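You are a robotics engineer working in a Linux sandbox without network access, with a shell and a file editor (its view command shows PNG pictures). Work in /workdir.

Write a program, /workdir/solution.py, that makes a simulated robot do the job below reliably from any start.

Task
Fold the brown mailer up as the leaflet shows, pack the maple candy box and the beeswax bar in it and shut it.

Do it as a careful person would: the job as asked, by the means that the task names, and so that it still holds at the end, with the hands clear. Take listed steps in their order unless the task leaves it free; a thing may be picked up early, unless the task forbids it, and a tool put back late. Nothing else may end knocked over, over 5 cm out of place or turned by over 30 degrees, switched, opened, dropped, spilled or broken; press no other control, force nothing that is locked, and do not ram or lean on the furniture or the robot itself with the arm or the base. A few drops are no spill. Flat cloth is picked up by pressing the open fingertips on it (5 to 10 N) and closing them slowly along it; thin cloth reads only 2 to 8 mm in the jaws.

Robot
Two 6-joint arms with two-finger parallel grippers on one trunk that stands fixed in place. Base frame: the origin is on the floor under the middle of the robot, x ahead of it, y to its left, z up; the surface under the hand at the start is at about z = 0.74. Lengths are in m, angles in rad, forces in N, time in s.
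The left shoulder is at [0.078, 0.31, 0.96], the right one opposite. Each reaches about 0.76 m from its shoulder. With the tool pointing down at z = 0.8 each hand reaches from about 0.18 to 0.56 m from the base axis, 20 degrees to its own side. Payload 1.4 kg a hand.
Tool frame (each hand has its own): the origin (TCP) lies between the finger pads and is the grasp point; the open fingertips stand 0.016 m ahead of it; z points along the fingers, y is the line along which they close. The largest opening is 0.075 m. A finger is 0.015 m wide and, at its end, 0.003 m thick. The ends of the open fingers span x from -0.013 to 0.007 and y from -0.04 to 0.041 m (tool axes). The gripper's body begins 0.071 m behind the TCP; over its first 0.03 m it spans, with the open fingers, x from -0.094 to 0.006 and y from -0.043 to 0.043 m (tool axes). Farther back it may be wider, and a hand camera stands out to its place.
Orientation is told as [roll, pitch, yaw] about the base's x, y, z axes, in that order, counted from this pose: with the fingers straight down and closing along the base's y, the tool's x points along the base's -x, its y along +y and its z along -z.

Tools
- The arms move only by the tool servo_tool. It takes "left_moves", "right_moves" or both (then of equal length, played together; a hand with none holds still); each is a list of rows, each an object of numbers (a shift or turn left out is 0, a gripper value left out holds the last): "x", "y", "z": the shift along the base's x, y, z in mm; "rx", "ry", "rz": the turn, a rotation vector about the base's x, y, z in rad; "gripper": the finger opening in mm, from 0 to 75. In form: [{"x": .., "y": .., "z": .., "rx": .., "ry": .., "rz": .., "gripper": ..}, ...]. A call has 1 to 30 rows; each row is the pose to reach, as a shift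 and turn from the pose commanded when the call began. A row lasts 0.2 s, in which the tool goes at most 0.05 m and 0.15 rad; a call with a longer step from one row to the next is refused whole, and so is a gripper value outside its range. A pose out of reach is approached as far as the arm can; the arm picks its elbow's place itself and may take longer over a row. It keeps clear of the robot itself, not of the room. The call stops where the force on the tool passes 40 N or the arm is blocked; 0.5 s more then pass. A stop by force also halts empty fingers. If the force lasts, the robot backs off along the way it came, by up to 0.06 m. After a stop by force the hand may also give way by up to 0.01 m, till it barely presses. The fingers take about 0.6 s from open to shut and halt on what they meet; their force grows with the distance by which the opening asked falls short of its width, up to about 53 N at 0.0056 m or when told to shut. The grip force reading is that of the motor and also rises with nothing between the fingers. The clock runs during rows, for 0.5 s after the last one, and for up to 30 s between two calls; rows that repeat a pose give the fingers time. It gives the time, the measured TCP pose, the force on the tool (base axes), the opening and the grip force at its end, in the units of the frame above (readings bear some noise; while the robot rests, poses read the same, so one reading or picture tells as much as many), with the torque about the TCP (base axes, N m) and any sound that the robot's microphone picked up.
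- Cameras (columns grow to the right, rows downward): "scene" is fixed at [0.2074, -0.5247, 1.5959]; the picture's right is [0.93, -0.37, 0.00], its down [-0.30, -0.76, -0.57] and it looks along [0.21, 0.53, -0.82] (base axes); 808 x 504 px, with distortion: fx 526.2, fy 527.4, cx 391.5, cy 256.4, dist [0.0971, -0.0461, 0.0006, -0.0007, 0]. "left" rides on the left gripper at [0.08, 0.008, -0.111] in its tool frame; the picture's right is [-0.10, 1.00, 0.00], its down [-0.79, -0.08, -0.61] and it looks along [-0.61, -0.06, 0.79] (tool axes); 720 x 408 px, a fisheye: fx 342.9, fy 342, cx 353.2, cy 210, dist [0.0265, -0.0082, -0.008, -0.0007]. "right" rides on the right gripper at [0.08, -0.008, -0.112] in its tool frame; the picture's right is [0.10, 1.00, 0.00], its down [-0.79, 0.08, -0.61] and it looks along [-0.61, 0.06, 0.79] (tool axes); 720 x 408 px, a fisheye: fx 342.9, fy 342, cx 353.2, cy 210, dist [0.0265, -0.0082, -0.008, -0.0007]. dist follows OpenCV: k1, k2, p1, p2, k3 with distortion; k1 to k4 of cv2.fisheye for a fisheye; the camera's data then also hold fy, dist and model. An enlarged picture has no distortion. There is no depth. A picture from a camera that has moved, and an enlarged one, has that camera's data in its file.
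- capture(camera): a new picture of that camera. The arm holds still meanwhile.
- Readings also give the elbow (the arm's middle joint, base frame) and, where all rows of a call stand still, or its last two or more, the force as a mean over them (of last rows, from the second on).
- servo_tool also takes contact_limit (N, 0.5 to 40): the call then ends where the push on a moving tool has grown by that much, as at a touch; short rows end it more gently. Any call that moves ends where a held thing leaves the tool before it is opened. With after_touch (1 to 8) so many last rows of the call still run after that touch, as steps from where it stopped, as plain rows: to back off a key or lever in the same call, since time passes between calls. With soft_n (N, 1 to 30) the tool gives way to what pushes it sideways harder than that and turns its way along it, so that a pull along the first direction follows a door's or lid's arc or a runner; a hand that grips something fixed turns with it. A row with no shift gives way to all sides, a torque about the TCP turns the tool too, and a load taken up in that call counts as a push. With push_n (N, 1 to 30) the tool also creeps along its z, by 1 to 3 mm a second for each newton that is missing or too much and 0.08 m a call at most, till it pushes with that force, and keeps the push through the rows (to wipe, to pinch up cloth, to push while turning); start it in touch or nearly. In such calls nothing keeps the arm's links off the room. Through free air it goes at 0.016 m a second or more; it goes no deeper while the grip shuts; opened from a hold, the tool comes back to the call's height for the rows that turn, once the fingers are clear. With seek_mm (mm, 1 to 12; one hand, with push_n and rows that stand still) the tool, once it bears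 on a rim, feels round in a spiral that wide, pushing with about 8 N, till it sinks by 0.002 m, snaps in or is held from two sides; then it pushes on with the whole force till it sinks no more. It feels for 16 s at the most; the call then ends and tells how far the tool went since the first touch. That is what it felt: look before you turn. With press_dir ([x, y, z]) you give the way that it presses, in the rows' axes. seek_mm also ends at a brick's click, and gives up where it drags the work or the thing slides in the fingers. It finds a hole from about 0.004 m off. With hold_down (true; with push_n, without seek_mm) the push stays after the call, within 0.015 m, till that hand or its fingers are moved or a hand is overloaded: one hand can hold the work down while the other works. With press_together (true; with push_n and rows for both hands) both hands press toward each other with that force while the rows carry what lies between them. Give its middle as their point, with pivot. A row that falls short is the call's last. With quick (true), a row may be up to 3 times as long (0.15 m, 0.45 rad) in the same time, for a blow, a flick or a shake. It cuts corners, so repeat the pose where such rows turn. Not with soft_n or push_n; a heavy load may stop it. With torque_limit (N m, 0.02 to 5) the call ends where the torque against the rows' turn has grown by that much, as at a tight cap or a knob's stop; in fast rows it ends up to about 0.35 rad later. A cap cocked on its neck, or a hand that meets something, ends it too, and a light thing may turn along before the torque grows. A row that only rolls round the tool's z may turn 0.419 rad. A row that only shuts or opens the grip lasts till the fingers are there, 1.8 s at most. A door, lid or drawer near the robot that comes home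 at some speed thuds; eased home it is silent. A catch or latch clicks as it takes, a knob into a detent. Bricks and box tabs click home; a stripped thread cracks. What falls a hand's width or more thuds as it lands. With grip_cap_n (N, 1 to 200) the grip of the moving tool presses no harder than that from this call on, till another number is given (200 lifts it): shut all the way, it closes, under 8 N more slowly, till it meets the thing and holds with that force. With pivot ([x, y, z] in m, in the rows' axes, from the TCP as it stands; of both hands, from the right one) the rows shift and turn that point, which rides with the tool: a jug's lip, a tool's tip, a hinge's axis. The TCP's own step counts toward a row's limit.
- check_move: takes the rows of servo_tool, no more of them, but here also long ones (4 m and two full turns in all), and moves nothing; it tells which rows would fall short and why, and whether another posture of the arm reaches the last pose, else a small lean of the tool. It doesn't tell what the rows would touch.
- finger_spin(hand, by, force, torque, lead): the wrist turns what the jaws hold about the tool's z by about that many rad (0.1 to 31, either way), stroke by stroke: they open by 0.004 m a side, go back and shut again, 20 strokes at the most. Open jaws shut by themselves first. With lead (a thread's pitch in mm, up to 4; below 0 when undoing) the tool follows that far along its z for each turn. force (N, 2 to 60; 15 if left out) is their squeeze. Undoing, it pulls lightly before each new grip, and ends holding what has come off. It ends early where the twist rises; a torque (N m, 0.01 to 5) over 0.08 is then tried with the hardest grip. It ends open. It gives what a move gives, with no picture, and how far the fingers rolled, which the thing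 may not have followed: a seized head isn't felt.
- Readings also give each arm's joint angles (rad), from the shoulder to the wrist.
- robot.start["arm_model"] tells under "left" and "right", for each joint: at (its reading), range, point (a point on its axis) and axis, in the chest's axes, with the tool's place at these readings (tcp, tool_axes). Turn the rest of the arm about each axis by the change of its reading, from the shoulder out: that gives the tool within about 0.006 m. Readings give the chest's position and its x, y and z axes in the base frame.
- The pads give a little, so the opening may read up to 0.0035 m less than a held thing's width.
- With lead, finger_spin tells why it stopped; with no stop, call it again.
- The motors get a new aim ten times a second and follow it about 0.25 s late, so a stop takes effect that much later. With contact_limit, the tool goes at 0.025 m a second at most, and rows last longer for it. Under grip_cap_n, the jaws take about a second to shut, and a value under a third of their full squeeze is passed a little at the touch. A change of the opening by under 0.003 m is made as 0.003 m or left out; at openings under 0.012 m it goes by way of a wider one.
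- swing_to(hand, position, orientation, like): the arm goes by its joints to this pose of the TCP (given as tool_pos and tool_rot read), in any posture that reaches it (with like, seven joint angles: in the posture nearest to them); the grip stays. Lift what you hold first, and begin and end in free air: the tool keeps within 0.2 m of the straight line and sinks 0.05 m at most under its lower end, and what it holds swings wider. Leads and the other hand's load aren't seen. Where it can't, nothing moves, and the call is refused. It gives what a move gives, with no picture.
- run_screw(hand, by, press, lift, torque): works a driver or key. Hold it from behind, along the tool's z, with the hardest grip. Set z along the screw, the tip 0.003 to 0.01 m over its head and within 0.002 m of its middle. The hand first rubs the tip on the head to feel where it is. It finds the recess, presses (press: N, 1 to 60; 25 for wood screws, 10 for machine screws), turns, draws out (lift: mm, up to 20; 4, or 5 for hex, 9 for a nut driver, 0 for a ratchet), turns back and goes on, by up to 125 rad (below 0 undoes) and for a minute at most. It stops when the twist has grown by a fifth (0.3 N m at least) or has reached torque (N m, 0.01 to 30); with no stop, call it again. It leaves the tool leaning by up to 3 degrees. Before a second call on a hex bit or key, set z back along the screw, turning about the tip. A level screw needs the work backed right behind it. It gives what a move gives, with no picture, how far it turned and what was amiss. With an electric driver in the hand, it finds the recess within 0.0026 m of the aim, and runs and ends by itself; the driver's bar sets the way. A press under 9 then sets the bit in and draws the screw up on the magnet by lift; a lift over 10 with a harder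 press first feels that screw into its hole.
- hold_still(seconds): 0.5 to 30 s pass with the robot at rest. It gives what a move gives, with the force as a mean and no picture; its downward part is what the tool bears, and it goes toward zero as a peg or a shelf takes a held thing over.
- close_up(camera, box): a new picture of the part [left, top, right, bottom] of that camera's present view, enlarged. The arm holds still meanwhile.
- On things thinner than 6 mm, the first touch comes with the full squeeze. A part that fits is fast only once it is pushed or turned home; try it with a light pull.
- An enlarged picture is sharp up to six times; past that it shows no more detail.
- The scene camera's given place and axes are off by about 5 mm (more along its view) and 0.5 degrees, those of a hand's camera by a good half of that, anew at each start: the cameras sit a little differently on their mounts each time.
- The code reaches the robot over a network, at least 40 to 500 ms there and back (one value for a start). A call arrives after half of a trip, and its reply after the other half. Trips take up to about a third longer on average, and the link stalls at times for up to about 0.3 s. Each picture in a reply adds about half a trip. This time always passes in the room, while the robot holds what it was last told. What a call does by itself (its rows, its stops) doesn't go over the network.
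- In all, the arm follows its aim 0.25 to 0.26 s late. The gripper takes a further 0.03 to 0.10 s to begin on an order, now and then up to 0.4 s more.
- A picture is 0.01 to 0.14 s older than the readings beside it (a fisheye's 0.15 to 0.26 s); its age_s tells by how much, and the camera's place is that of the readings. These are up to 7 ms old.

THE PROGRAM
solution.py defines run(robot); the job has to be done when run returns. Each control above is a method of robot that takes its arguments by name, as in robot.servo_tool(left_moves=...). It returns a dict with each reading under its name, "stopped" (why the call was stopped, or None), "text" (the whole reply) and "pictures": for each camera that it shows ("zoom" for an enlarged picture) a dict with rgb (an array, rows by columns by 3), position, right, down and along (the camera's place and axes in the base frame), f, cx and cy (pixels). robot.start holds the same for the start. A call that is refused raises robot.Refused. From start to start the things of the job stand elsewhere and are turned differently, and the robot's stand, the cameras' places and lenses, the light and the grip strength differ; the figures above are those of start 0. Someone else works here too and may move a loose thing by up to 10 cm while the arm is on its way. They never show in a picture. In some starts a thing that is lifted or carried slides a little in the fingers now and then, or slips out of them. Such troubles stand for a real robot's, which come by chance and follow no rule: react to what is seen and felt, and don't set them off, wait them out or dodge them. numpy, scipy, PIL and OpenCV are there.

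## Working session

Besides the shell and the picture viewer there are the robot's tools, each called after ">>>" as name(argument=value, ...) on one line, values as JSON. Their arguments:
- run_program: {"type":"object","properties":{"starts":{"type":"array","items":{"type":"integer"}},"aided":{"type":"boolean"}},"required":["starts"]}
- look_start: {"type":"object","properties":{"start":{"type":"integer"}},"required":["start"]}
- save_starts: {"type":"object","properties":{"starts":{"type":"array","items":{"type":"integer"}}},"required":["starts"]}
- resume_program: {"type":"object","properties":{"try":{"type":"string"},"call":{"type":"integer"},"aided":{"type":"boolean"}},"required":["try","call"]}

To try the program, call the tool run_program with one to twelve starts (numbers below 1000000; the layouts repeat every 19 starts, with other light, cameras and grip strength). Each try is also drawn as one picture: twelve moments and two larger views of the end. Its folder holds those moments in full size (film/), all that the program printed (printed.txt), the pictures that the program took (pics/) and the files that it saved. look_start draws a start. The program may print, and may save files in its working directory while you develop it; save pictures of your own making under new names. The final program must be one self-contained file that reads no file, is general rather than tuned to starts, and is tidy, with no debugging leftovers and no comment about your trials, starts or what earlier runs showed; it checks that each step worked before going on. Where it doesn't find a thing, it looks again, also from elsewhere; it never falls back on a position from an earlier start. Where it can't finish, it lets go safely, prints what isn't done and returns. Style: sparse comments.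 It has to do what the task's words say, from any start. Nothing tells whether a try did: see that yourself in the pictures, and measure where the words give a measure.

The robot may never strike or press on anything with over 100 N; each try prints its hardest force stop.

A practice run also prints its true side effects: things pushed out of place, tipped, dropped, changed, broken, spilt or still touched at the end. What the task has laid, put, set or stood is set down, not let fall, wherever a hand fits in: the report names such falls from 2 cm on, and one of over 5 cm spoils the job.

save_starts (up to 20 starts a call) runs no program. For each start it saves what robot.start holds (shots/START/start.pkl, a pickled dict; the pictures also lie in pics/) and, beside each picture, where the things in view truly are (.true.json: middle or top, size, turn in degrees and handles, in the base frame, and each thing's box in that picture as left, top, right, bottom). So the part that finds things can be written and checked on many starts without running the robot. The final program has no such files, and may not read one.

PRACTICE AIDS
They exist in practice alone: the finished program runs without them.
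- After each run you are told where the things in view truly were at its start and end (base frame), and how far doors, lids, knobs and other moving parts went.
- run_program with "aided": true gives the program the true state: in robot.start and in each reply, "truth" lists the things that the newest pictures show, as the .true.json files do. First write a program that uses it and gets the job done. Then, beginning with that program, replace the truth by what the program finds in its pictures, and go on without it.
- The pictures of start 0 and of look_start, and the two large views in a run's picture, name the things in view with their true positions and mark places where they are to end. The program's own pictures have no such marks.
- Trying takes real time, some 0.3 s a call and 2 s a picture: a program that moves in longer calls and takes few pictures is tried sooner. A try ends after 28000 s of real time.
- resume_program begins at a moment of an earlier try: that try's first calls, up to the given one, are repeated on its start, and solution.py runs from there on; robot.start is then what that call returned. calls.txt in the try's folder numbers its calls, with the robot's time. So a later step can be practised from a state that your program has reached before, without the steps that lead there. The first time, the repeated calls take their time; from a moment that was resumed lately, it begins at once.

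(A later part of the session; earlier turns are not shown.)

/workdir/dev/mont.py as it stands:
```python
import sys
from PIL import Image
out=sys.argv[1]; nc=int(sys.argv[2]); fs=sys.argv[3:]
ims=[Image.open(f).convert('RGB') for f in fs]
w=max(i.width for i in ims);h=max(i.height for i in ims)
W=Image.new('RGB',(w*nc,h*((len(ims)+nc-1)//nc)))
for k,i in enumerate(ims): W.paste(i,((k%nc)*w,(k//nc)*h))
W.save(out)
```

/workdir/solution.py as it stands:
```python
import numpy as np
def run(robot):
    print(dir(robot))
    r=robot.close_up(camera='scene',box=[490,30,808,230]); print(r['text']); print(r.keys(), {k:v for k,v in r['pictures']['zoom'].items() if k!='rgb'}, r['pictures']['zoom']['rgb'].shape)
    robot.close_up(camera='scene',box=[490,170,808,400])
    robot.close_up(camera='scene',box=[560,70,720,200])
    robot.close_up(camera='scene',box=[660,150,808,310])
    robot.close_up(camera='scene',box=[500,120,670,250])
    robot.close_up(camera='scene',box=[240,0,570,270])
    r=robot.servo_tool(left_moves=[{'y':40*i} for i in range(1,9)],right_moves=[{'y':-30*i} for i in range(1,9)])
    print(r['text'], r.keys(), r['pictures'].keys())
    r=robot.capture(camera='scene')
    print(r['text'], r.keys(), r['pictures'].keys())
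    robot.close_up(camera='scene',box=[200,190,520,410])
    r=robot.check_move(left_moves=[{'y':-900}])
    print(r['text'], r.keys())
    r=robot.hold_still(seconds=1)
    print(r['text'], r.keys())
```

View /workdir/dev/a.png

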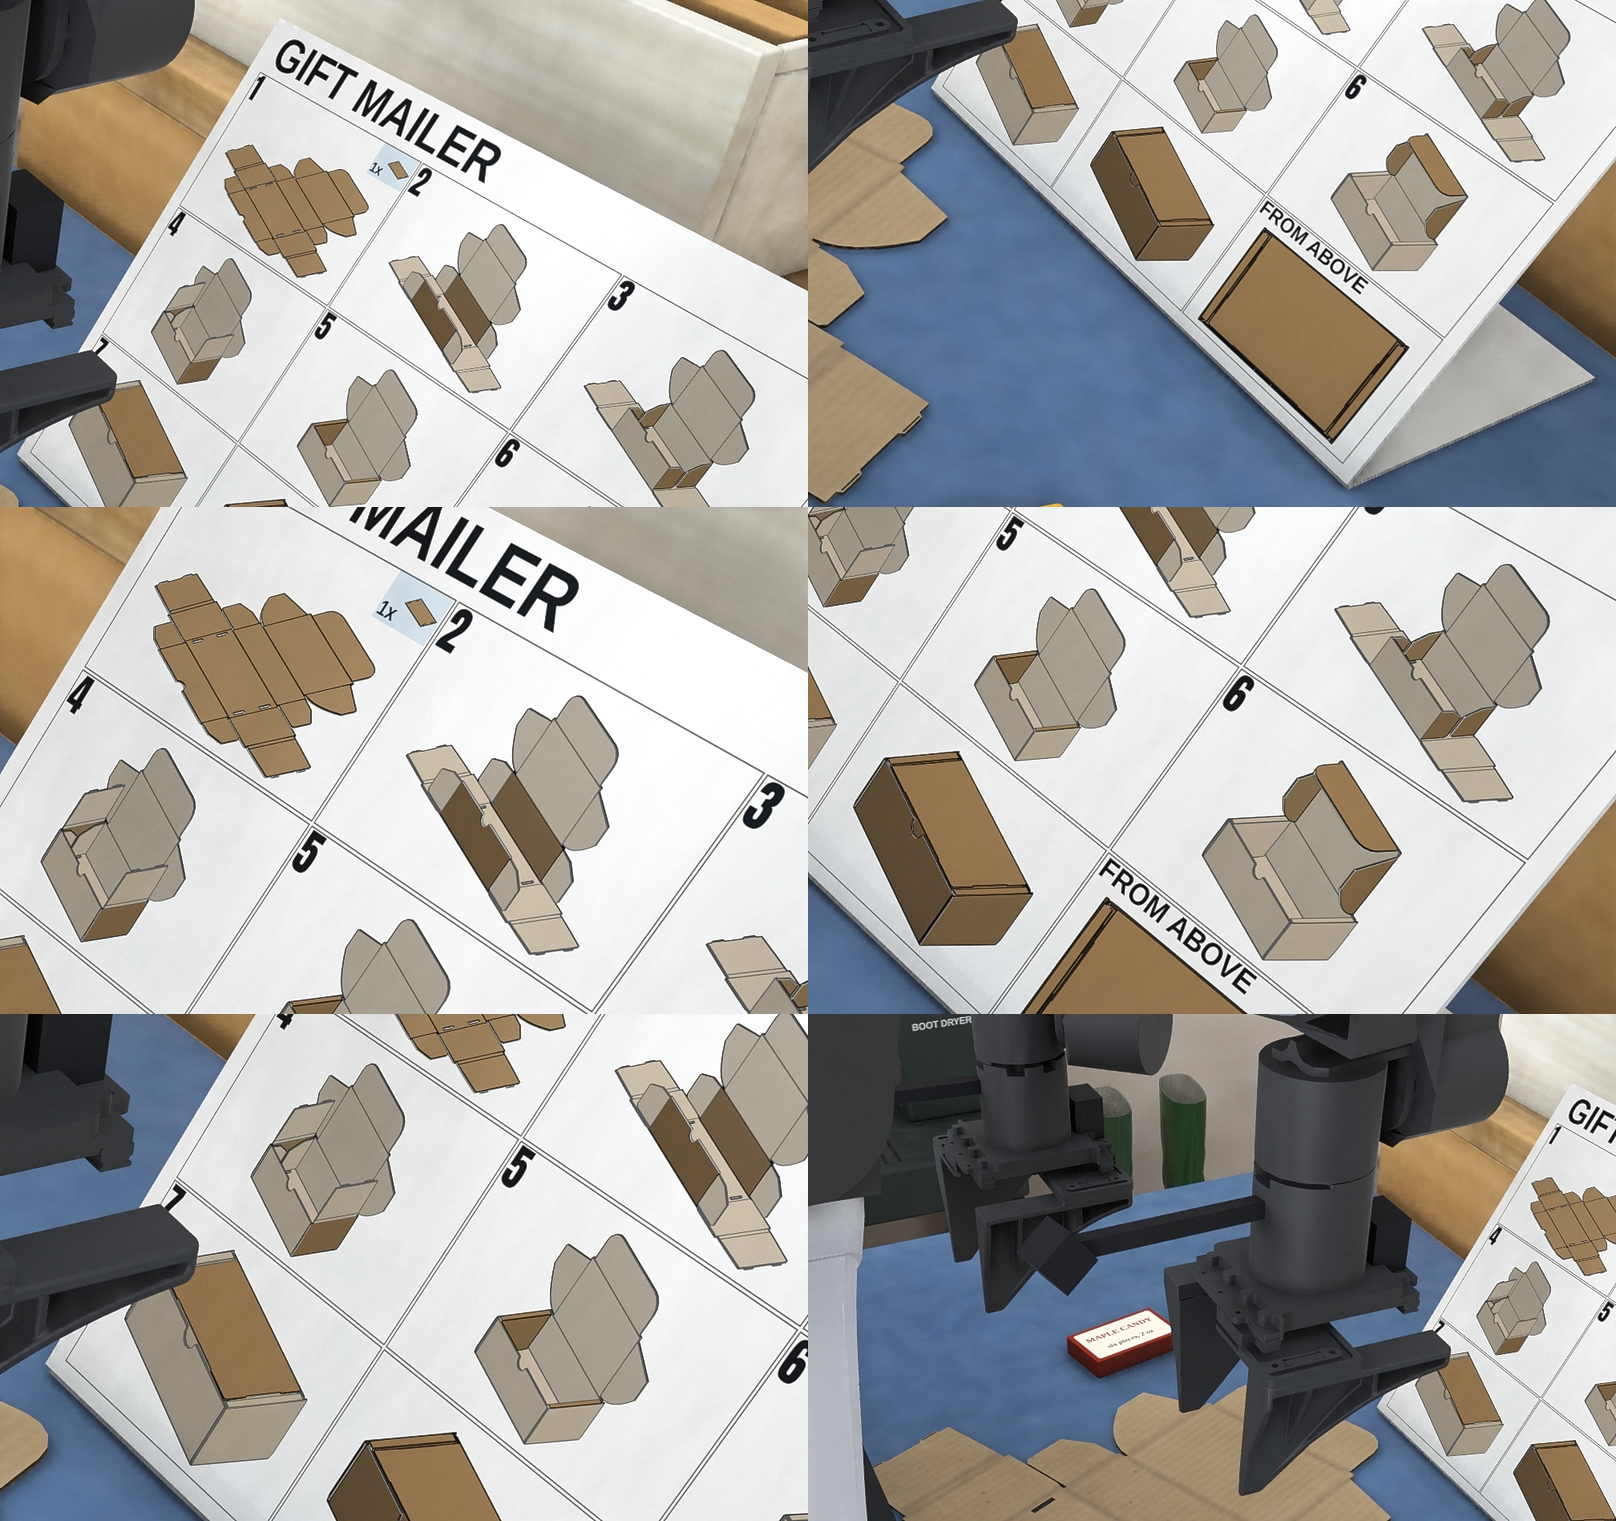

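View /workdir/runs/002_start2/pics/009_zoom.png

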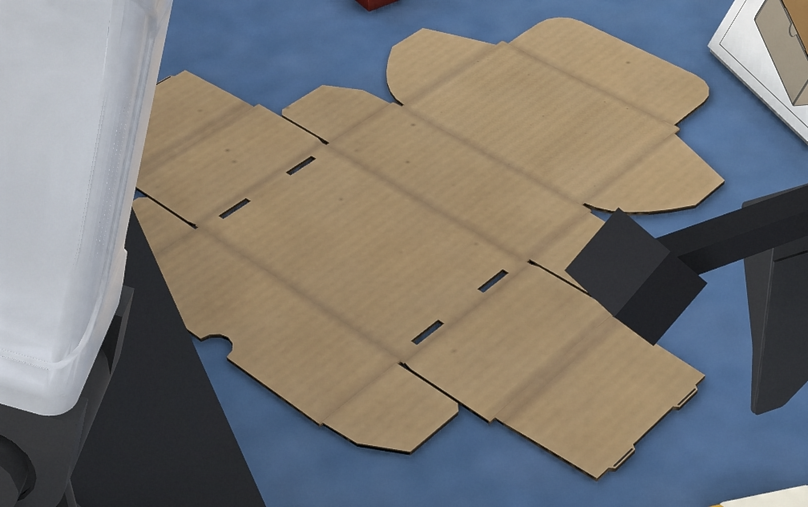

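View /workdir/runs/002_start2/film.png

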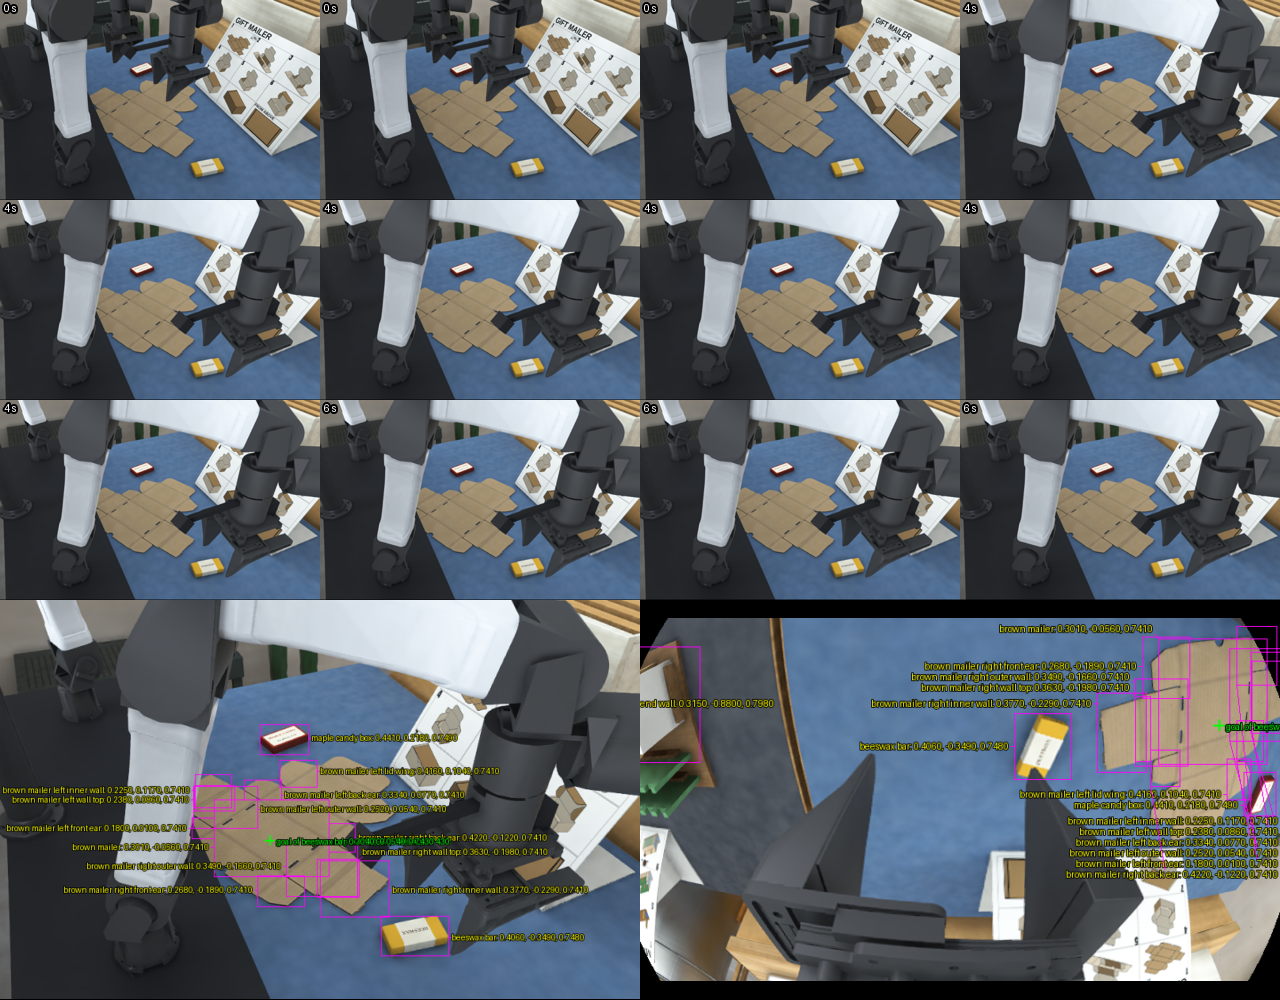

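```bash
cd /workdir && cat > dev/geo0.py <<'EOF'
import json,pickle,numpy as np,cv2
from collections import defaultdict
D=defaultdict(list); poses={}
for s in range(19):
    T={}
    for c in ['scene','left','right']:
        for t in json.load(open(f'shots/{s}/pics/000_{c}.true.json'))['things']:
            T[t['name']]=t
    c=np.array(T['brown mailer']['centre']); a=np.radians(T['brown mailer']['yaw']+90)
    poses[s]=[c,a,T]
for it in range(4):
    D=defaultdict(list)
    for s,(c,a,T) in poses.items():
        R=np.array([[np.cos(a),-np.sin(a),0],[np.sin(a),np.cos(a),0],[0,0,1]])
        for n,t in T.items():
            if n.startswith('brown') and 'pivot' in t:
                D[n,'pivot'].append(R.T@(t['pivot']-c)); D[n,'centre'].append(R.T@(t['centre']-c))
                if 'handles' in t: D[n,'h'].append(R.T@(t['handles'][0]-c))
    M={k:np.mean(v,0) for k,v in D.items()}
    for s,(c,a,T) in poses.items():
        A=[];B=[]
        for n,t in T.items():
            if n.startswith('brown') and 'pivot' in t:
                for k in ('pivot','centre'): A.append(M[n,k][:2]);B.append(t[k][:2])
        A=np.array(A);B=np.array(B);a0=A-A.mean(0);b0=B-B.mean(0)
        a=np.arctan2((a0[:,0]*b0[:,1]-a0[:,1]*b0[:,0]).sum(),(a0*b0).sum())
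        R=np.array([[np.cos(a),-np.sin(a)],[np.sin(a),np.cos(a)]])
        poses[s][0]=np.r_[B.mean(0)-R@A.mean(0),.741];poses[s][1]=a
for k in sorted(M): print(k,np.round(M[k]*1000,1),len(D[k]))
pickle.dump(poses,open('dev/poses.pkl','wb'))
# rectified median
ims=[]
S=2
u,v=np.meshgrid(np.arange(300,-150,-1/S),np.arange(250,-250,-1/S),indexing='ij')
for s in [4,6,8,2,9,10,17]:
    c,a,T=poses[s]; p=pickle.load(open(f'shots/{s}/start.pkl','rb'))['pictures']['scene']
    P=np.stack([c[0]+(u*np.cos(a)-v*np.sin(a))/1000,c[1]+(u*np.sin(a)+v*np.cos(a))/1000,0*u+.7425],-1)-p['position']
    X=P@p['right'];Y=P@p['down'];Z=P@p['along'];x=X/Z;y=Y/Z;r2=x*x+y*y;k=p['dist']
    g=1+k[0]*r2+k[1]*r2**2
    xd=x*g+2*k[2]*x*y+k[3]*(r2+2*x*x);yd=y*g+k[2]*(r2+2*y*y)+2*k[3]*x*y
    im=cv2.remap(p['rgb'],(xd*p['f']+p['cx']).astype('f'),(yd*p['fy']+p['cy']).astype('f'),cv2.INTER_CUBIC)
    ims.append(im)
im=ims[0].copy()
for g in range(-150,301,50): cv2.line(im,(0,(300-g)*S),(15,(300-g)*S),(255,255,255)); cv2.putText(im,str(g),(15,(300-g)*S),0,.4,(255,255,255))
cv2.imwrite('dev/a.png',im[...,::-1])
EOF
python3 dev/geo0.py; python3 -c "import mujoco" ; which gcc g++ cc; python3 -c "import matplotlib"; python3 -c "import numba"
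```

```text
('brown mailer back wall', 'centre') [85.8  0.1  0. ] 15
('brown mailer back wall', 'pivot') [54. -0.  0.] 15
('brown mailer front wall', 'centre') [-85.1   0.1   0. ] 15
('brown mailer front wall', 'pivot') [-54.   0.   0.] 15
('brown mailer left back ear', 'centre') [ 84.3 108.7   0. ] 12
('brown mailer left back ear', 'h') [ 80.6 127.    0. ] 12
('brown mailer left back ear', 'pivot') [86.5 84.9  0. ] 12
('brown mailer left front ear', 'centre') [-84.  108.7   0. ] 15
('brown mailer left front ear', 'h') [-80.2 126.9   0. ] 15
('brown mailer left front ear', 'pivot') [-86.  85.   0.] 15
('brown mailer left inner wall', 'centre') [  0.2 189.2   0. ] 15
('brown mailer left inner wall', 'h') [2.000e-01 2.124e+02 0.000e+00] 15
('brown mailer left inner wall', 'pivot') [  0.4 158.2   0. ] 15
('brown mailer left lid wing', 'centre') [169.6 100.1   0. ] 9
('brown mailer left lid wing', 'h') [180.2 122.9   0. ] 9
('brown mailer left lid wing', 'pivot') [167.9  76.9   0. ] 9
('brown mailer left outer wall', 'centre') [  0.3 120.    0. ] 16
('brown mailer left outer wall', 'pivot') [ 0.2 88.5  0. ] 16
('brown mailer left wall top', 'centre') [  0.2 155.    0. ] 16
('brown mailer left wall top', 'pivot') [  0.2 151.3   0. ] 16
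('brown mailer lid', 'centre') [169.6   0.    0. ] 8
('brown mailer lid', 'pivot') [117.1  -0.    0. ] 8
('brown mailer right back ear', 'centre') [  84.2 -108.6    0. ] 10
('brown mailer right back ear', 'h') [  80.3 -126.8    0. ] 10
('brown mailer right back ear', 'pivot') [ 86.4 -85.    0. ] 10
('brown mailer right front ear', 'centre') [ -84.  -108.6    0. ] 12
('brown mailer right front ear', 'h') [ -80.1 -126.8    0. ] 12
('brown mailer right front ear', 'pivot') [-86.3 -84.8   0. ] 12
('brown mailer right inner wall', 'centre') [   0.2 -189.     0. ] 14
('brown mailer right inner wall', 'h') [-1.000e-01 -2.123e+02  0.000e+00] 14
('brown mailer right inner wall', 'pivot') [ 1.000e-01 -1.581e+02  0.000e+00] 14
('brown mailer right lid wing', 'centre') [ 169.9 -100.1    0. ] 8
('brown mailer right lid wing', 'h') [ 180.2 -123.     0. ] 8
('brown mailer right lid wing', 'pivot') [167.8 -77.    0. ] 8
('brown mailer right outer wall', 'centre') [  -0.  -119.8    0. ] 14
('brown mailer right outer wall', 'pivot') [ -0.  -88.2   0. ] 14
('brown mailer right wall top', 'centre') [-1.000e-01 -1.549e+02  0.000e+00] 13
('brown mailer right wall top', 'pivot') [ 1.000e-01 -1.512e+02  0.000e+00] 13
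('brown mailer tuck flap', 'centre') [ 2.497e+02 -1.000e-01  0.000e+00] 4
('brown mailer tuck flap', 'h') [270.   0.   0.] 4
('brown mailer tuck flap', 'pivot') [ 2.216e+02 -1.000e-01  0.000e+00] 4which: no gcc in (/usr/local/sbin:/usr/local/bin:/usr/sbin:/usr/bin:/sbin:/bin)
which: no g++ in (/usr/local/sbin:/usr/local/bin:/usr/sbin:/usr/bin:/sbin:/bin)
which: no cc in (/usr/local/sbin:/usr/local/bin:/usr/sbin:/usr/bin:/sbin:/bin)
Traceback (most recent call last):
  File "<string>", line 1, in <module>
    import matplotlib
ModuleNotFoundError: No module named 'matplotlib'
Traceback (most recent call last):
  File "<string>", line 1, in <module>
    import numba
ModuleNotFoundError: No module named 'numba'
```

View /workdir/dev/a.png

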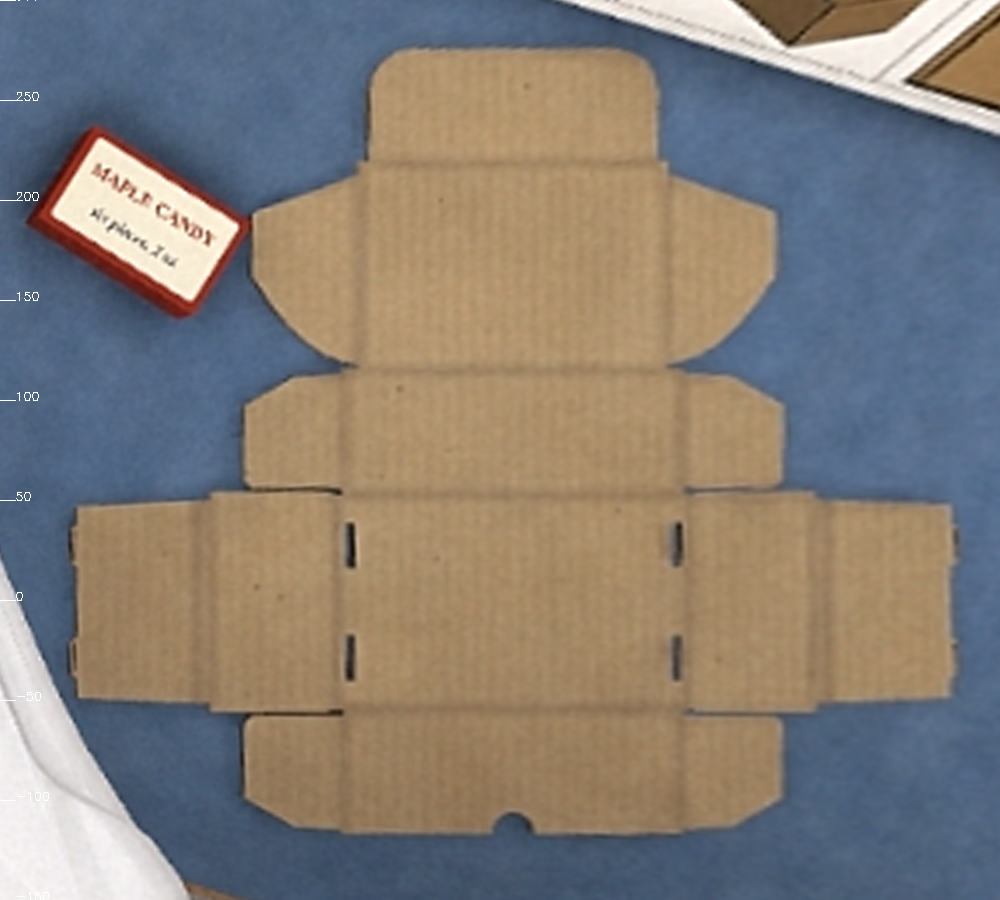

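```bash
cd /workdir && cat > dev/lib0.py <<'EOF'
import numpy as np, time, pickle
from scipy.spatial.transform import Rotation as Rot
np.set_printoptions(precision=1, suppress=True, linewidth=200)
DOWN = np.diag([-1., 1., -1.])
TIP = 16.
def rv(v): return Rot.from_rotvec(v).as_matrix()
def lg(R): return Rot.from_matrix(R).as_rotvec()
def Rz(d): return rv([0, 0, np.radians(d)])
def Ry(d): return rv([0, np.radians(d), 0])
def Rx(d): return rv([np.radians(d), 0, 0])
SHORT={'front wall':'F','back wall':'B','lid':'lid','tuck flap':'tuck'}
for s in ('left','right'):
    for n,k in (('outer wall','o'),('wall top','t'),('inner wall','i'),('front ear','fe'),('back ear','be'),('lid wing','w')): SHORT[s+' '+n]=s[0].upper()+k
class Bot:
    def __init__(s, robot):
        s.robot = robot; s.r = robot.start; s.log=[]; s.t0=time.time()
        s.cmd = {h: s.meas(h) for h in ('left', 'right')}
    def meas(s, h):
        R = Rot.from_euler('xyz', s.r[h + '_tool_rot']).as_matrix() @ DOWN
        return np.array(s.r[h + '_tool_pos']) * 1000 + R[:, 2] * TIP, R
    def go(s, left=None, right=None, step=30, rstep=0.13, grip=None, wait=0, **kw):
        paths = {h: (p if isinstance(p, list) else [p]) for h, p in (('left', left), ('right', right)) if p is not None}
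        rows = {h: [] for h in paths}; cur = dict(s.cmd)
        for k in range(max(len(p) for p in paths.values())):
            tg = {h: p[min(k, len(p) - 1)] for h, p in paths.items()}
            n = max(1, int(np.ceil(max(max(np.linalg.norm(tg[h][0] - cur[h][0]) / step, np.linalg.norm(lg(tg[h][1] @ cur[h][1].T)) / rstep) for h in tg))))
            for h in tg:
                w = lg(tg[h][1] @ cur[h][1].T)
                rows[h] += [(cur[h][0] + (tg[h][0] - cur[h][0]) * i / n, rv(w * i / n) @ cur[h][1]) for i in range(1, n + 1)]
                cur[h] = tg[h]
        for h in rows: rows[h] += [rows[h][-1]] * wait
        N = len(next(iter(rows.values())))
        for a in range(0, N, 30):
            args = {}
            for h in rows:
                p0, R0 = s.cmd[h]; out = []
                for p, R in rows[h][a:a + 30]:
                    d = (p - R[:, 2] * TIP) - (p0 - R0[:, 2] * TIP); w = lg(R @ R0.T)
                    row = dict(zip(('x', 'y', 'z', 'rx', 'ry', 'rz'), map(float, np.r_[d, w])))
                    g = grip.get(h) if isinstance(grip, dict) else grip
                    if g is not None: row['gripper'] = g
                    out.append(row)
                args[h + '_moves'] = out
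            s.r = s.robot.servo_tool(**args, **kw)
            for h in rows: s.cmd[h] = rows[h][a:a + 30][-1]
            extra=[l for l in s.r['text'].split('\n') if not l.startswith(('time','left_','right_','chest','left joints','right joints'))]
            if extra: print('   !!', extra)
            if s.r['stopped']:
                for h in rows: s.cmd[h] = s.meas(h)
                break
        return s.r
    def st(s, h, tag=''):
        p, R = s.meas(h)
        print(f"{tag:10s}{h[0]} t={s.r['time']:.1f} tip", p, 'err', p - s.cmd[h][0], np.degrees(lg(R @ s.cmd[h][1].T)), 'F', np.array(s.r[h + '_wrist_force']), 'gap %.1f' % (1000 * s.r[h + '_finger_gap']))
    def truth(s, r=None):
        return {t['name']: t for t in (r or s.r)['truth']}
    def tr(s, tag='', r=None):
        T = s.truth(r); m = T.get('brown mailer')
        print(f'   {tag} TR', (m['centre'], m['yaw'], m['tilt']) if m else None, ' '.join(f"{k}={T['brown mailer '+n]['now']:.0f}" for n, k in SHORT.items() if 'brown mailer ' + n in T))
    def frame(s):
        m = s.truth()['brown mailer']; s.c = np.array(m['centre']) * 1000; s.c[2] = 740; s.M = Rz(m['yaw'] + 90)
    def P(s, u, v, z, R=np.eye(3)):
        return s.c + s.M @ [u, v, z], s.M @ R @ DOWN
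    def zoom(s, at=None, half=170):
        c = s.robot.start['pictures']['scene'] if not hasattr(s,'sc') else s.sc
        d = (s.c + [0, 0, 40] if at is None else at) / 1000 - c['position']; z = d @ c['along']
        x = d @ c['right'] / z * c['f'] + c['cx']; y = d @ c['down'] / z * c['f'] + c['cy']; w = half / 1000 / z * c['f']
        return s.robot.close_up(camera='scene', box=[int(max(0, x - w)), int(max(0, y - w * .62)), int(min(808, x + w)), int(min(504, y + w * .62))])
EOF
cat > dev/e1.py <<'EOF'
def run(robot):
    b=Bot(robot); b.frame(); P=b.P
    RL=Rx(-20); RR=Rx(30)
    b.go(left=P(0,40,100,RL),right=P(0,-250,100,RR),grip=0); b.st('left');b.st('right')
    b.go(left=P(0,40,20,RL),right=P(0,-250,20,RR),step=15); b.st('left');b.st('right')
    for i in range(3):
        b.r=robot.hold_still(seconds=1); b.st('left');b.st('right')
    for z in (15,10,5,0,-3,-6,-9,-12):
        b.go(left=P(0,40,z,RL),right=P(0,-250,max(z,-6),RR),wait=2); b.st('left',str(z));b.st('right')
    b.r=robot.hold_still(seconds=3); b.st('left');b.st('right')
    b.tr('',b.zoom(P(0,-220,30)[0],100)); robot.capture(camera='right'); robot.capture(camera='left')
    for v in (-235,-228,-222,-216,-210):
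        b.go(right=P(0,v,-4,RR),step=4); b.st('right',str(v)); b.tr()
    for z in (0,4,8,15,25):
        b.go(right=P(0,-208,z,RR),step=4); b.st('right',str(z)); b.tr()
    b.tr('',b.zoom(P(0,-220,30)[0],100))
    b.go(right=P(0,-180,15,RR),step=5); b.st('right'); b.tr()
    for a in (30,45,60,75,90):
        b.go(right=P(0,-88-85*np.cos(np.radians(a)),85*np.sin(np.radians(a)),Rx(60)),step=8); b.st('right',str(a)); b.tr()
    b.tr('',b.zoom(P(0,-100,50)[0],200))
    b.go(right=P(0,-250,100,RR),step=15); b.tr()
    b.tr('',b.zoom(P(0,-100,50)[0],200))
    b.r=robot.hold_still(seconds=10); b.tr(); b.st('left')
    print(time.time()-b.t0)
EOF
cat dev/lib0.py dev/e1.py > solution.py
```

```text
(no output)
```

>>> run_program(starts=[16], aided=true)

```text
start 16: the program ran to its end; ended at 56 s after 38 calls; force stops 0; side effects: gift box is still touched; picture: runs/003_start16/film.png
truly, at the start (base frame, m): brown mailer middle [0.371, 0.026, 0.741], turned -89.0 degrees; maple candy box middle [0.602, 0.358, 0.749], turned 35.0 degrees; brown mailer inside top [0.375, 0.027, 0.743], turned -89.0 degrees; beeswax bar middle [0.559, -0.158, 0.748], turned 157.0 degrees; brown mailer right inner wall middle [0.375, -0.163, 0.741], turned to 0.0 degrees (shut 90.0, open 0.0); brown mailer right wall top middle [0.374, -0.128, 0.741], turned to 0.0 degrees (shut 90.0, open 0.0); end wall middle [0.415, -0.78, 0.798], turned -90.0 degrees; brown mailer left inner wall middle [0.367, 0.216, 0.741], turned to 0.0 degrees (shut 90.0, open 0.0); brown mailer right front ear middle [0.289, -0.084, 0.741], turned to -0.0 degrees (shut 90.0, open 0.0); brown mailer right outer wall middle [0.374, -0.094, 0.741], turned to -0.0 degrees (shut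 90.0, open 0.0); comb frame middle [0.415, -0.82, 0.792], turned -90.0 degrees; brown mailer left wall top middle [0.368, 0.181, 0.741], turned to 0.0 degrees (shut 90.0, open 0.0)
truly, at the end (base frame, m): brown mailer middle [0.371, 0.026, 0.741], turned -89.0 degrees; maple candy box middle [0.602, 0.358, 0.749], turned 35.0 degrees; brown mailer inside top [0.375, 0.026, 0.743], turned -89.0 degrees; beeswax bar middle [0.559, -0.158, 0.748], turned 157.0 degrees; brown mailer left outer wall middle [0.369, 0.146, 0.742], turned to 0.0 degrees (shut 90.0, open 0.0); brown mailer back wall middle [0.457, 0.028, 0.741], turned to -0.0 degrees (shut 90.0, open 0.0); brown mailer front wall middle [0.286, 0.024, 0.742], turned to 0.0 degrees (shut 90.0, open 0.0); brown mailer left back ear middle [0.453, 0.137, 0.742], turned to 0.0 degrees (shut 90.0, open 0.0); brown mailer left front ear middle [0.285, 0.133, 0.742], turned to 0.0 degrees (shut 90.0, open 0.0); brown mailer left wall top middle [0.368, 0.181, 0.742], turned to -0.0 degrees (shut 90.0, open 0.0); brown mailer right inner wall middle [0.376, -0.163, 0.742], turned to -0.0 degrees (shut 90.0, open 0.0); brown mailer right wall top middle [0.375, -0.129, 0.742], turned to -0.0 degrees (shut 90.0, open 0.0); brown mailer left inner wall middle [0.367, 0.215, 0.742], turned to -0.0 degrees (shut 90.0, open 0.0); brown mailer right outer wall middle [0.374, -0.094, 0.742], turned to 0.0 degrees (shut 90.0, open 0.0); brown mailer lid middle [0.541, 0.03, 0.741], turned to 0.0 degrees (shut 90.0, open 0.0); brown mailer right back ear middle [0.458, -0.081, 0.742], turned to 0.0 degrees (shut 90.0, open 0.0)
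truly, parts that move: brown mailer right inner wall turns from 90 (shut) to 0 (open) degrees: 0 at the start, 0 to 0 on the way, -0 at the end; brown mailer right wall top turns from 90 (shut) to 0 (open) degrees: 0 at the start, 0 to 0 on the way, -0 at the end; brown mailer left inner wall turns from 90 (shut) to 0 (open) degrees: 0 at the start, 0 to 0 on the way, -0 at the end; brown mailer right front ear turns from 90 (shut) to 0 (open) degrees: -0 at the start, -0 to -0 on the way, 0 at the end; brown mailer right outer wall turns from 90 (shut) to 0 (open) degrees: -0 at the start, -0 to -0 on the way, 0 at the end; brown mailer left wall top turns from 90 (shut) to 0 (open) degrees: 0 at the start, 0 to 0 on the way, -0 at the end; brown mailer left outer wall turns from 90 (shut) to 0 (open) degrees: -0 at the start, -0 to -0 on the way, 0 at the end; brown mailer front wall turns from 90 (shut) to 0 (open) degrees: 0 at the start, 0 to 0 on the way, 0 at the end
0.371, 0.027, 0.741], -89.0, 0) F=0 B=0 Lo=0 Lt=-0 Li=-0 Lfe=0 Lbe=0 Ro=0 Rt=-0 Ri=-0 Rfe=0 Rbe=0
15        r t=33.1 tip [ 376.8 -191.4  745.3] err [ 2.2 -9.5 -9.7] [-2.2 -0.3  0.3] F [ 2.3 -1.1  0.2] gap 0.0
    TR ([0.371, 0.027, 0.741], -89.0, 0) F=0 B=0 Lo=0 Lt=-0 Li=-0 Lfe=0 Lbe=0 Ro=0 Rt=-0 Ri=-0 Rfe=0 Rbe=0
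25        r t=34.3 tip [ 372.9 -186.5  755.8] err [-1.7 -4.6 -9.2] [-0.9  0.5  0.3] F [ 1.7  0.  -1.1] gap 0.0
    TR ([0.371, 0.027, 0.741], -89.0, 0) F=0 B=0 Lo=0 Lt=-0 Li=-0 Lfe=0 Lbe=0 Ro=0 Rt=-0 Ri=-0 Rfe=0 Rbe=0
    TR ([0.371, 0.027, 0.741], -89.0, 0) F=0 B=0 Lo=0 Lt=-0 Li=-0 Lfe=0 Lbe=0 Ro=0 Rt=-0 Ri=-0 Rfe=0 Rbe=0
          r t=36.2 tip [ 375.4 -157.2  755.5] err [ 1.2 -3.3  0.5] [-0.6 -0.2  0.5] F [ 0.  -0.7 -0.4] gap 0.0
    TR ([0.371, 0.027, 0.741], -89.0, 0) F=0 B=0 Lo=0 Lt=-0 Li=-0 Lfe=0 Lbe=0 Ro=0 Rt=-0 Ri=-0 Rfe=0 Rbe=0
30        r t=37.8 tip [ 373.9 -137.5  781.6] err [ 0.  -1.9 -0.9] [-2.3  0.3 -0.2] F [0.1 1.4 0.8] gap 0.0
    TR ([0.371, 0.026, 0.741], -89.0, 0) F=0 B=0 Lo=0 Lt=-0 Li=-0 Lfe=0 Lbe=0 Ro=0 Rt=-0 Ri=-0 Rfe=0 Rbe=0
45        r t=39.0 tip [ 371.1 -125.5  791. ] err [-2.5 -3.4 -9.1] [-1.   0.5  0.1] F [ 1.1  0.  -1.9] gap 0.0
    TR ([0.371, 0.026, 0.741], -89.0, 0) F=0 B=-0 Lo=0 Lt=-0 Li=-0 Lfe=0 Lbe=0 Ro=0 Rt=-0 Ri=-0 Rfe=0 Rbe=0
60        r t=40.1 tip [ 372.8 -107.7  804.9] err [-0.5 -3.3 -8.7] [-0.7  0.4  0.1] F [ 2.5  0.8 -1. ] gap 0.0
    TR ([0.371, 0.026, 0.741], -89.0, 0) F=0 B=-0 Lo=0 Lt=-0 Li=-0 Lfe=0 Lbe=0 Ro=0 Rt=-0 Ri=-0 Rfe=0 Rbe=0
75        r t=41.3 tip [370.8 -86.9 815.4] err [-2.1 -2.9 -6.7] [-0.1  0.6  0.2] F [ 2.1 -0.1 -1.3] gap 0.0
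    TR ([0.371, 0.026, 0.741], -89.0, 0) F=0 B=-0 Lo=0 Lt=-0 Li=-0 Lfe=0 Lbe=0 Ro=0 Rt=-0 Ri=-0 Rfe=0 Rbe=0
90        r t=42.7 tip [370.9 -63.3 820.5] err [-1.6 -1.3 -4.5] [0.7 1.1 0.5] F [ 2.7 -0.3 -1.5] gap 0.0
    TR ([0.371, 0.026, 0.741], -89.0, 0) F=0 B=-0 Lo=0 Lt=-0 Li=-0 Lfe=0 Lbe=0 Ro=0 Rt=-0 Ri=-0 Rfe=0 Rbe=0
    TR ([0.371, 0.026, 0.741], -89.0, 0) F=0 B=-0 Lo=0 Lt=-0 Li=-0 Lfe=0 Lbe=0 Ro=0 Rt=-0 Ri=-0 Rfe=0 Rbe=0
    TR ([0.371, 0.026, 0.741], -89.0, 0) F=0 B=-0 lid=-0 Lo=0 Lt=-0 Li=-0 Lfe=0 Lbe=0 Ro=0 Rt=-0 Ri=-0 Rbe=0
    TR ([0.371, 0.026, 0.741], -89.0, 0) F=0 B=0 lid=-0 Lo=0 Lt=-0 Li=-0 Lfe=0 Lbe=0 Ro=0 Rt=-0 Ri=-0 Rbe=0
    TR ([0.371, 0.026, 0.741], -89.0, 0) F=0 B=-0 lid=0 Lo=0 Lt=-0 Li=-0 Lfe=0 Lbe=0 Ro=0 Rt=-0 Ri=-0 Rbe=0
          l t=56.3 tip [375.4  63.9 743.2] err [ 5.1 -2.1 15.2] [-0.6 -0.7 -0.2] F [-0.3  1.9  3.6] gap 0.0
73.44864797592163
```

```bash
cd /workdir; cat runs/$(ls runs | tail -1)/printed.txt; ls runs/$(ls runs | tail -1)/pics
```

```text
          l t=4.1 tip [364.7  71.7 840.3] err [-5.6  5.7  0.3] [ 1.1  0.2 -0.7] F [-1.1  0.9 -0.1] gap 0.0
          r t=4.1 tip [ 370.7 -229.   843.6] err [-4.7 -5.1  3.6] [-1.  -0.2  0.3] F [-2.5  0.2  0.5] gap 0.0
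          l t=5.9 tip [371.8  67.  766.5] err [1.5 1.  6.5] [ 0.6 -0.4 -0.3] F [-0.3 -0.1 -0.1] gap 0.0
          r t=5.9 tip [ 377.6 -227.3  766.7] err [ 2.3 -3.4  6.7] [-0.9 -0.5  0.4] F [0.1 0.3 1.3] gap 0.0
          l t=7.5 tip [374.2  66.  766.7] err [3.9 0.  6.7] [ 0.3 -1.  -0.3] F [-0.6 -0.6  0.7] gap 0.0
          r t=7.5 tip [ 380.5 -227.7  766. ] err [ 5.1 -3.8  6. ] [-0.9 -1.2  0.4] F [-0.4 -0.6  1.2] gap 0.0
          l t=9.1 tip [374.2  66.  766.7] err [3.9 0.  6.7] [ 0.3 -1.  -0.3] F [ 0.4 -0.7  1. ] gap 0.0
          r t=9.1 tip [ 380.5 -227.7  766. ] err [ 5.1 -3.8  6. ] [-0.9 -1.2  0.4] F [-0.6 -0.4  1.5] gap 0.0
          l t=10.6 tip [374.2  66.  766.7] err [3.9 0.  6.7] [ 0.3 -1.  -0.3] F [-0.3  0.6  1. ] gap 0.0
          r t=10.6 tip [ 380.5 -227.7  766. ] err [ 5.1 -3.8  6. ] [-0.9 -1.2  0.4] F [-1.5 -0.3  0.8] gap 0.0
15        l t=11.8 tip [375.1  65.8 762.3] err [ 4.8 -0.2  7.3] [ 0.3 -1.1 -0.2] F [ 0.5  0.5 -0.6] gap 0.0
          r t=11.8 tip [ 380.8 -227.5  761.1] err [ 5.4 -3.6  6.1] [-0.9 -1.2  0.4] F [-0.2  0.3  1.6] gap 0.0
10        l t=13.0 tip [375.   65.8 757.9] err [ 4.7 -0.2  7.9] [ 0.3 -1.1 -0.2] F [-0.6  0.1  1.4] gap 0.0
          r t=13.0 tip [ 380.8 -227.6  756.1] err [ 5.4 -3.7  6.1] [-0.9 -1.2  0.4] F [-0.3 -0.6  1.2] gap 0.0
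5         l t=14.2 tip [375.   65.6 752.6] err [ 4.7 -0.4  7.6] [ 0.3 -1.  -0.2] F [-0.6  0.3  0.5] gap 0.0
          r t=14.2 tip [ 380.3 -227.7  750.4] err [ 4.9 -3.8  5.4] [-0.9 -1.   0.4] F [ 1.3 -0.5  1. ] gap 0.0
0         l t=15.4 tip [375.   66.  746.3] err [4.7 0.  6.3] [ 0.3 -0.9 -0.2] F [0.1 0.3 0.7] gap 0.0
          r t=15.4 tip [ 380.9 -227.6  745.7] err [ 5.5 -3.7  5.7] [-0.9 -1.2  0.4] F [0.  0.2 1.2] gap 0.0
-3        l t=16.6 tip [375.7  65.6 743.6] err [ 5.4 -0.4  6.6] [ 0.3 -1.  -0.2] F [0.3 0.7 0.9] gap 0.0
          r t=16.6 tip [ 381.  -227.6  743.6] err [ 5.6 -3.7  6.6] [-0.9 -1.2  0.4] F [-0.7 -0.9  1.8] gap 0.0
-6        l t=17.8 tip [375.3  65.  743.8] err [ 5.  -1.   9.8] [ 0.3 -1.  -0.3] F [ 0.4 -0.4  2.1] gap 0.0
          r t=17.8 tip [ 381.  -227.6  743.5] err [ 5.6 -3.7  9.5] [-0.9 -1.2  0.4] F [ 0.6 -2.3  4.6] gap 0.0
-9        l t=19.0 tip [375.5  65.2 743.5] err [ 5.2 -0.8 12.5] [ 0.3 -1.  -0.2] F [-0.6  1.6  4.1] gap 0.0
          r t=19.0 tip [ 381.  -227.6  743.4] err [ 5.6 -3.7  9.4] [-0.9 -1.2  0.4] F [-0.2 -2.9  4.4] gap 0.0
-12       l t=20.1 tip [375.2  64.8 743.4] err [ 4.9 -1.2 15.4] [-0.1 -0.8 -0.2] F [-0.9  0.8  6.5] gap 0.0
          r t=20.1 tip [ 381.1 -227.6  743.4] err [ 5.7 -3.7  9.4] [-0.9 -1.2  0.4] F [-1.2 -2.7  4.7] gap 0.0
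          l t=23.7 tip [375.2  64.8 743.4] err [ 4.9 -1.2 15.4] [-0.1 -0.8 -0.2] F [-0.6  1.5  6.3] gap 0.0
          r t=23.7 tip [ 381.1 -227.6  743.4] err [ 5.7 -3.7  9.4] [-0.9 -1.2  0.4] F [ 0.  -1.6  4.5] gap 0.0
    TR ([0.371, 0.026, 0.741], -89.0, 0) F=0 B=-0 lid=-0 Lo=0 Lt=-0 Li=-0 Lfe=0 Lbe=0 Ro=-0 Rt=0 Ri=0 Rbe=0
-235      r t=25.5 tip [ 381.2 -226.1  743.5] err [  6.1 -17.2   7.5] [-1.4 -0.6 -0.8] F [ 0.  -8.1  9.9] gap 0.0
    TR ([0.371, 0.026, 0.741], -89.0, 0) F=0 B=-0 lid=-0 Lo=0 Lt=-0 Li=-0 Lfe=0 Lbe=0 Ro=-0 Rt=0 Ri=0 Rbe=-0
-228      r t=26.5 tip [ 381.  -225.7  743.2] err [  6.  -23.7   7.2] [-2.9 -0.3 -0.9] F [  0.3 -10.8  12.2] gap 0.0
    TR ([0.371, 0.026, 0.741], -89.0, 0) F=0 B=0 lid=-0 Lo=0 Lt=-0 Li=-0 Lfe=0 Lbe=0 Ro=-0 Rt=-0 Ri=0 Rbe=-0
-222      r t=27.5 tip [ 382.8 -217.   743.3] err [  7.9 -21.    7.3] [-3.5 -1.1 -0.5] F [ 1.8 -4.4  8. ] gap 0.0
    TR ([0.371, 0.026, 0.741], -89.0, 0) F=0 B=0 lid=-0 Lo=0 Lt=-0 Li=-0 Lfe=0 Lbe=0 Ro=0 Rt=-0 Ri=-0 Rbe=0
-216      r t=28.5 tip [ 384.1 -209.7  743.5] err [  9.3 -19.8   7.5] [-2.6 -1.5 -0.7] F [ 1.5 -8.2  8. ] gap 0.0
    TR ([0.371, 0.026, 0.741], -89.0, 0) F=0 B=-0 Lo=0 Lt=-0 Li=-0 Lfe=0 Lbe=0 Ro=0 Rt=-0 Ri=-0 Rfe=0 Rbe=0
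-210      r t=29.4 tip [ 384.1 -208.7  743.1] err [  9.4 -24.7   7.1] [-3.2 -1.2 -1. ] F [  0.2 -10.9  11.3] gap 0.0
    TR ([0.371, 0.026, 0.741], -89.0, 0) F=0 B=-0 Lo=0 Lt=-0 Li=-0 Lfe=0 Lbe=0 Ro=0 Rt=-0 Ri=-0 Rfe=0 Rbe=0
0         r t=30.4 tip [ 381.3 -191.4  743.5] err [ 6.6 -9.5  3.5] [-2.2 -1.5  0.3] F [-0.3 -2.6  3.3] gap 0.0
    TR ([0.371, 0.027, 0.741], -89.0, 0) F=0 B=0 Lo=0 Lt=-0 Li=-0 Lfe=0 Lbe=0 Ro=0 Rt=-0 Ri=-0 Rfe=0 Rbe=0
4         r t=31.3 tip [ 381.3 -191.4  743.7] err [ 6.6 -9.5 -0.3] [-2.2 -1.5  0.3] F [ 1.3 -2.8  3.1] gap 0.0
    TR ([0.371, 0.027, 0.741], -89.0, 0) F=0 B=0 Lo=0 Lt=-0 Li=-0 Lfe=0 Lbe=0 Ro=0 Rt=-0 Ri=-0 Rfe=0 Rbe=0
8         r t=32.1 tip [ 381.3 -191.5  743.8] err [ 6.6 -9.6 -4.2] [-2.2 -1.5  0.3] F [ 1.6 -3.4  2.6] gap 0.0
    TR ([0.371, 0.027, 0.741], -89.0, 0) F=0 B=0 Lo=0 Lt=-0 Li=-0 Lfe=0 Lbe=0 Ro=0 Rt=-0 Ri=-0 Rfe=0 Rbe=0
15        r t=33.1 tip [ 376.8 -191.4  745.3] err [ 2.2 -9.5 -9.7] [-2.2 -0.3  0.3] F [ 2.3 -1.1  0.2] gap 0.0
    TR ([0.371, 0.027, 0.741], -89.0, 0) F=0 B=0 Lo=0 Lt=-0 Li=-0 Lfe=0 Lbe=0 Ro=0 Rt=-0 Ri=-0 Rfe=0 Rbe=0
25        r t=34.3 tip [ 372.9 -186.5  755.8] err [-1.7 -4.6 -9.2] [-0.9  0.5  0.3] F [ 1.7  0.  -1.1] gap 0.0
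    TR ([0.371, 0.027, 0.741], -89.0, 0) F=0 B=0 Lo=0 Lt=-0 Li=-0 Lfe=0 Lbe=0 Ro=0 Rt=-0 Ri=-0 Rfe=0 Rbe=0
    TR ([0.371, 0.027, 0.741], -89.0, 0) F=0 B=0 Lo=0 Lt=-0 Li=-0 Lfe=0 Lbe=0 Ro=0 Rt=-0 Ri=-0 Rfe=0 Rbe=0
          r t=36.2 tip [ 375.4 -157.2  755.5] err [ 1.2 -3.3  0.5] [-0.6 -0.2  0.5] F [ 0.  -0.7 -0.4] gap 0.0
    TR ([0.371, 0.027, 0.741], -89.0, 0) F=0 B=0 Lo=0 Lt=-0 Li=-0 Lfe=0 Lbe=0 Ro=0 Rt=-0 Ri=-0 Rfe=0 Rbe=0
30        r t=37.8 tip [ 373.9 -137.5  781.6] err [ 0.  -1.9 -0.9] [-2.3  0.3 -0.2] F [0.1 1.4 0.8] gap 0.0
    TR ([0.371, 0.026, 0.741], -89.0, 0) F=0 B=0 Lo=0 Lt=-0 Li=-0 Lfe=0 Lbe=0 Ro=0 Rt=-0 Ri=-0 Rfe=0 Rbe=0
45        r t=39.0 tip [ 371.1 -125.5  791. ] err [-2.5 -3.4 -9.1] [-1.   0.5  0.1] F [ 1.1  0.  -1.9] gap 0.0
    TR ([0.371, 0.026, 0.741], -89.0, 0) F=0 B=-0 Lo=0 Lt=-0 Li=-0 Lfe=0 Lbe=0 Ro=0 Rt=-0 Ri=-0 Rfe=0 Rbe=0
60        r t=40.1 tip [ 372.8 -107.7  804.9] err [-0.5 -3.3 -8.7] [-0.7  0.4  0.1] F [ 2.5  0.8 -1. ] gap 0.0
    TR ([0.371, 0.026, 0.741], -89.0, 0) F=0 B=-0 Lo=0 Lt=-0 Li=-0 Lfe=0 Lbe=0 Ro=0 Rt=-0 Ri=-0 Rfe=0 Rbe=0
75        r t=41.3 tip [370.8 -86.9 815.4] err [-2.1 -2.9 -6.7] [-0.1  0.6  0.2] F [ 2.1 -0.1 -1.3] gap 0.0
    TR ([0.371, 0.026, 0.741], -89.0, 0) F=0 B=-0 Lo=0 Lt=-0 Li=-0 Lfe=0 Lbe=0 Ro=0 Rt=-0 Ri=-0 Rfe=0 Rbe=0
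90        r t=42.7 tip [370.9 -63.3 820.5] err [-1.6 -1.3 -4.5] [0.7 1.1 0.5] F [ 2.7 -0.3 -1.5] gap 0.0
    TR ([0.371, 0.026, 0.741], -89.0, 0) F=0 B=-0 Lo=0 Lt=-0 Li=-0 Lfe=0 Lbe=0 Ro=0 Rt=-0 Ri=-0 Rfe=0 Rbe=0
    TR ([0.371, 0.026, 0.741], -89.0, 0) F=0 B=-0 Lo=0 Lt=-0 Li=-0 Lfe=0 Lbe=0 Ro=0 Rt=-0 Ri=-0 Rfe=0 Rbe=0
    TR ([0.371, 0.026, 0.741], -89.0, 0) F=0 B=-0 lid=-0 Lo=0 Lt=-0 Li=-0 Lfe=0 Lbe=0 Ro=0 Rt=-0 Ri=-0 Rbe=0
    TR ([0.371, 0.026, 0.741], -89.0, 0) F=0 B=0 lid=-0 Lo=0 Lt=-0 Li=-0 Lfe=0 Lbe=0 Ro=0 Rt=-0 Ri=-0 Rbe=0
    TR ([0.371, 0.026, 0.741], -89.0, 0) F=0 B=-0 lid=0 Lo=0 Lt=-0 Li=-0 Lfe=0 Lbe=0 Ro=0 Rt=-0 Ri=-0 Rbe=0
          l t=56.3 tip [375.4  63.9 743.2] err [ 5.1 -2.1 15.2] [-0.6 -0.7 -0.2] F [-0.3  1.9  3.6] gap 0.0
73.44864797592163
000_left.json
000_left.png
000_right.json
000_right.png
000_scene.json
000_scene.png
019_zoom.json
019_zoom.png
020_right.json
020_right.png
021_left.json
021_left.png
033_zoom.json
033_zoom.png
042_zoom.json
042_zoom.png
044_zoom.json
044_zoom.png
```

```bash
cd /workdir && P=runs/003_start16/pics; python3 dev/mont.py dev/a.png 2 $P/019_zoom.png $P/033_zoom.png $P/020_right.png $P/021_left.png
```

```text
(no output)
```

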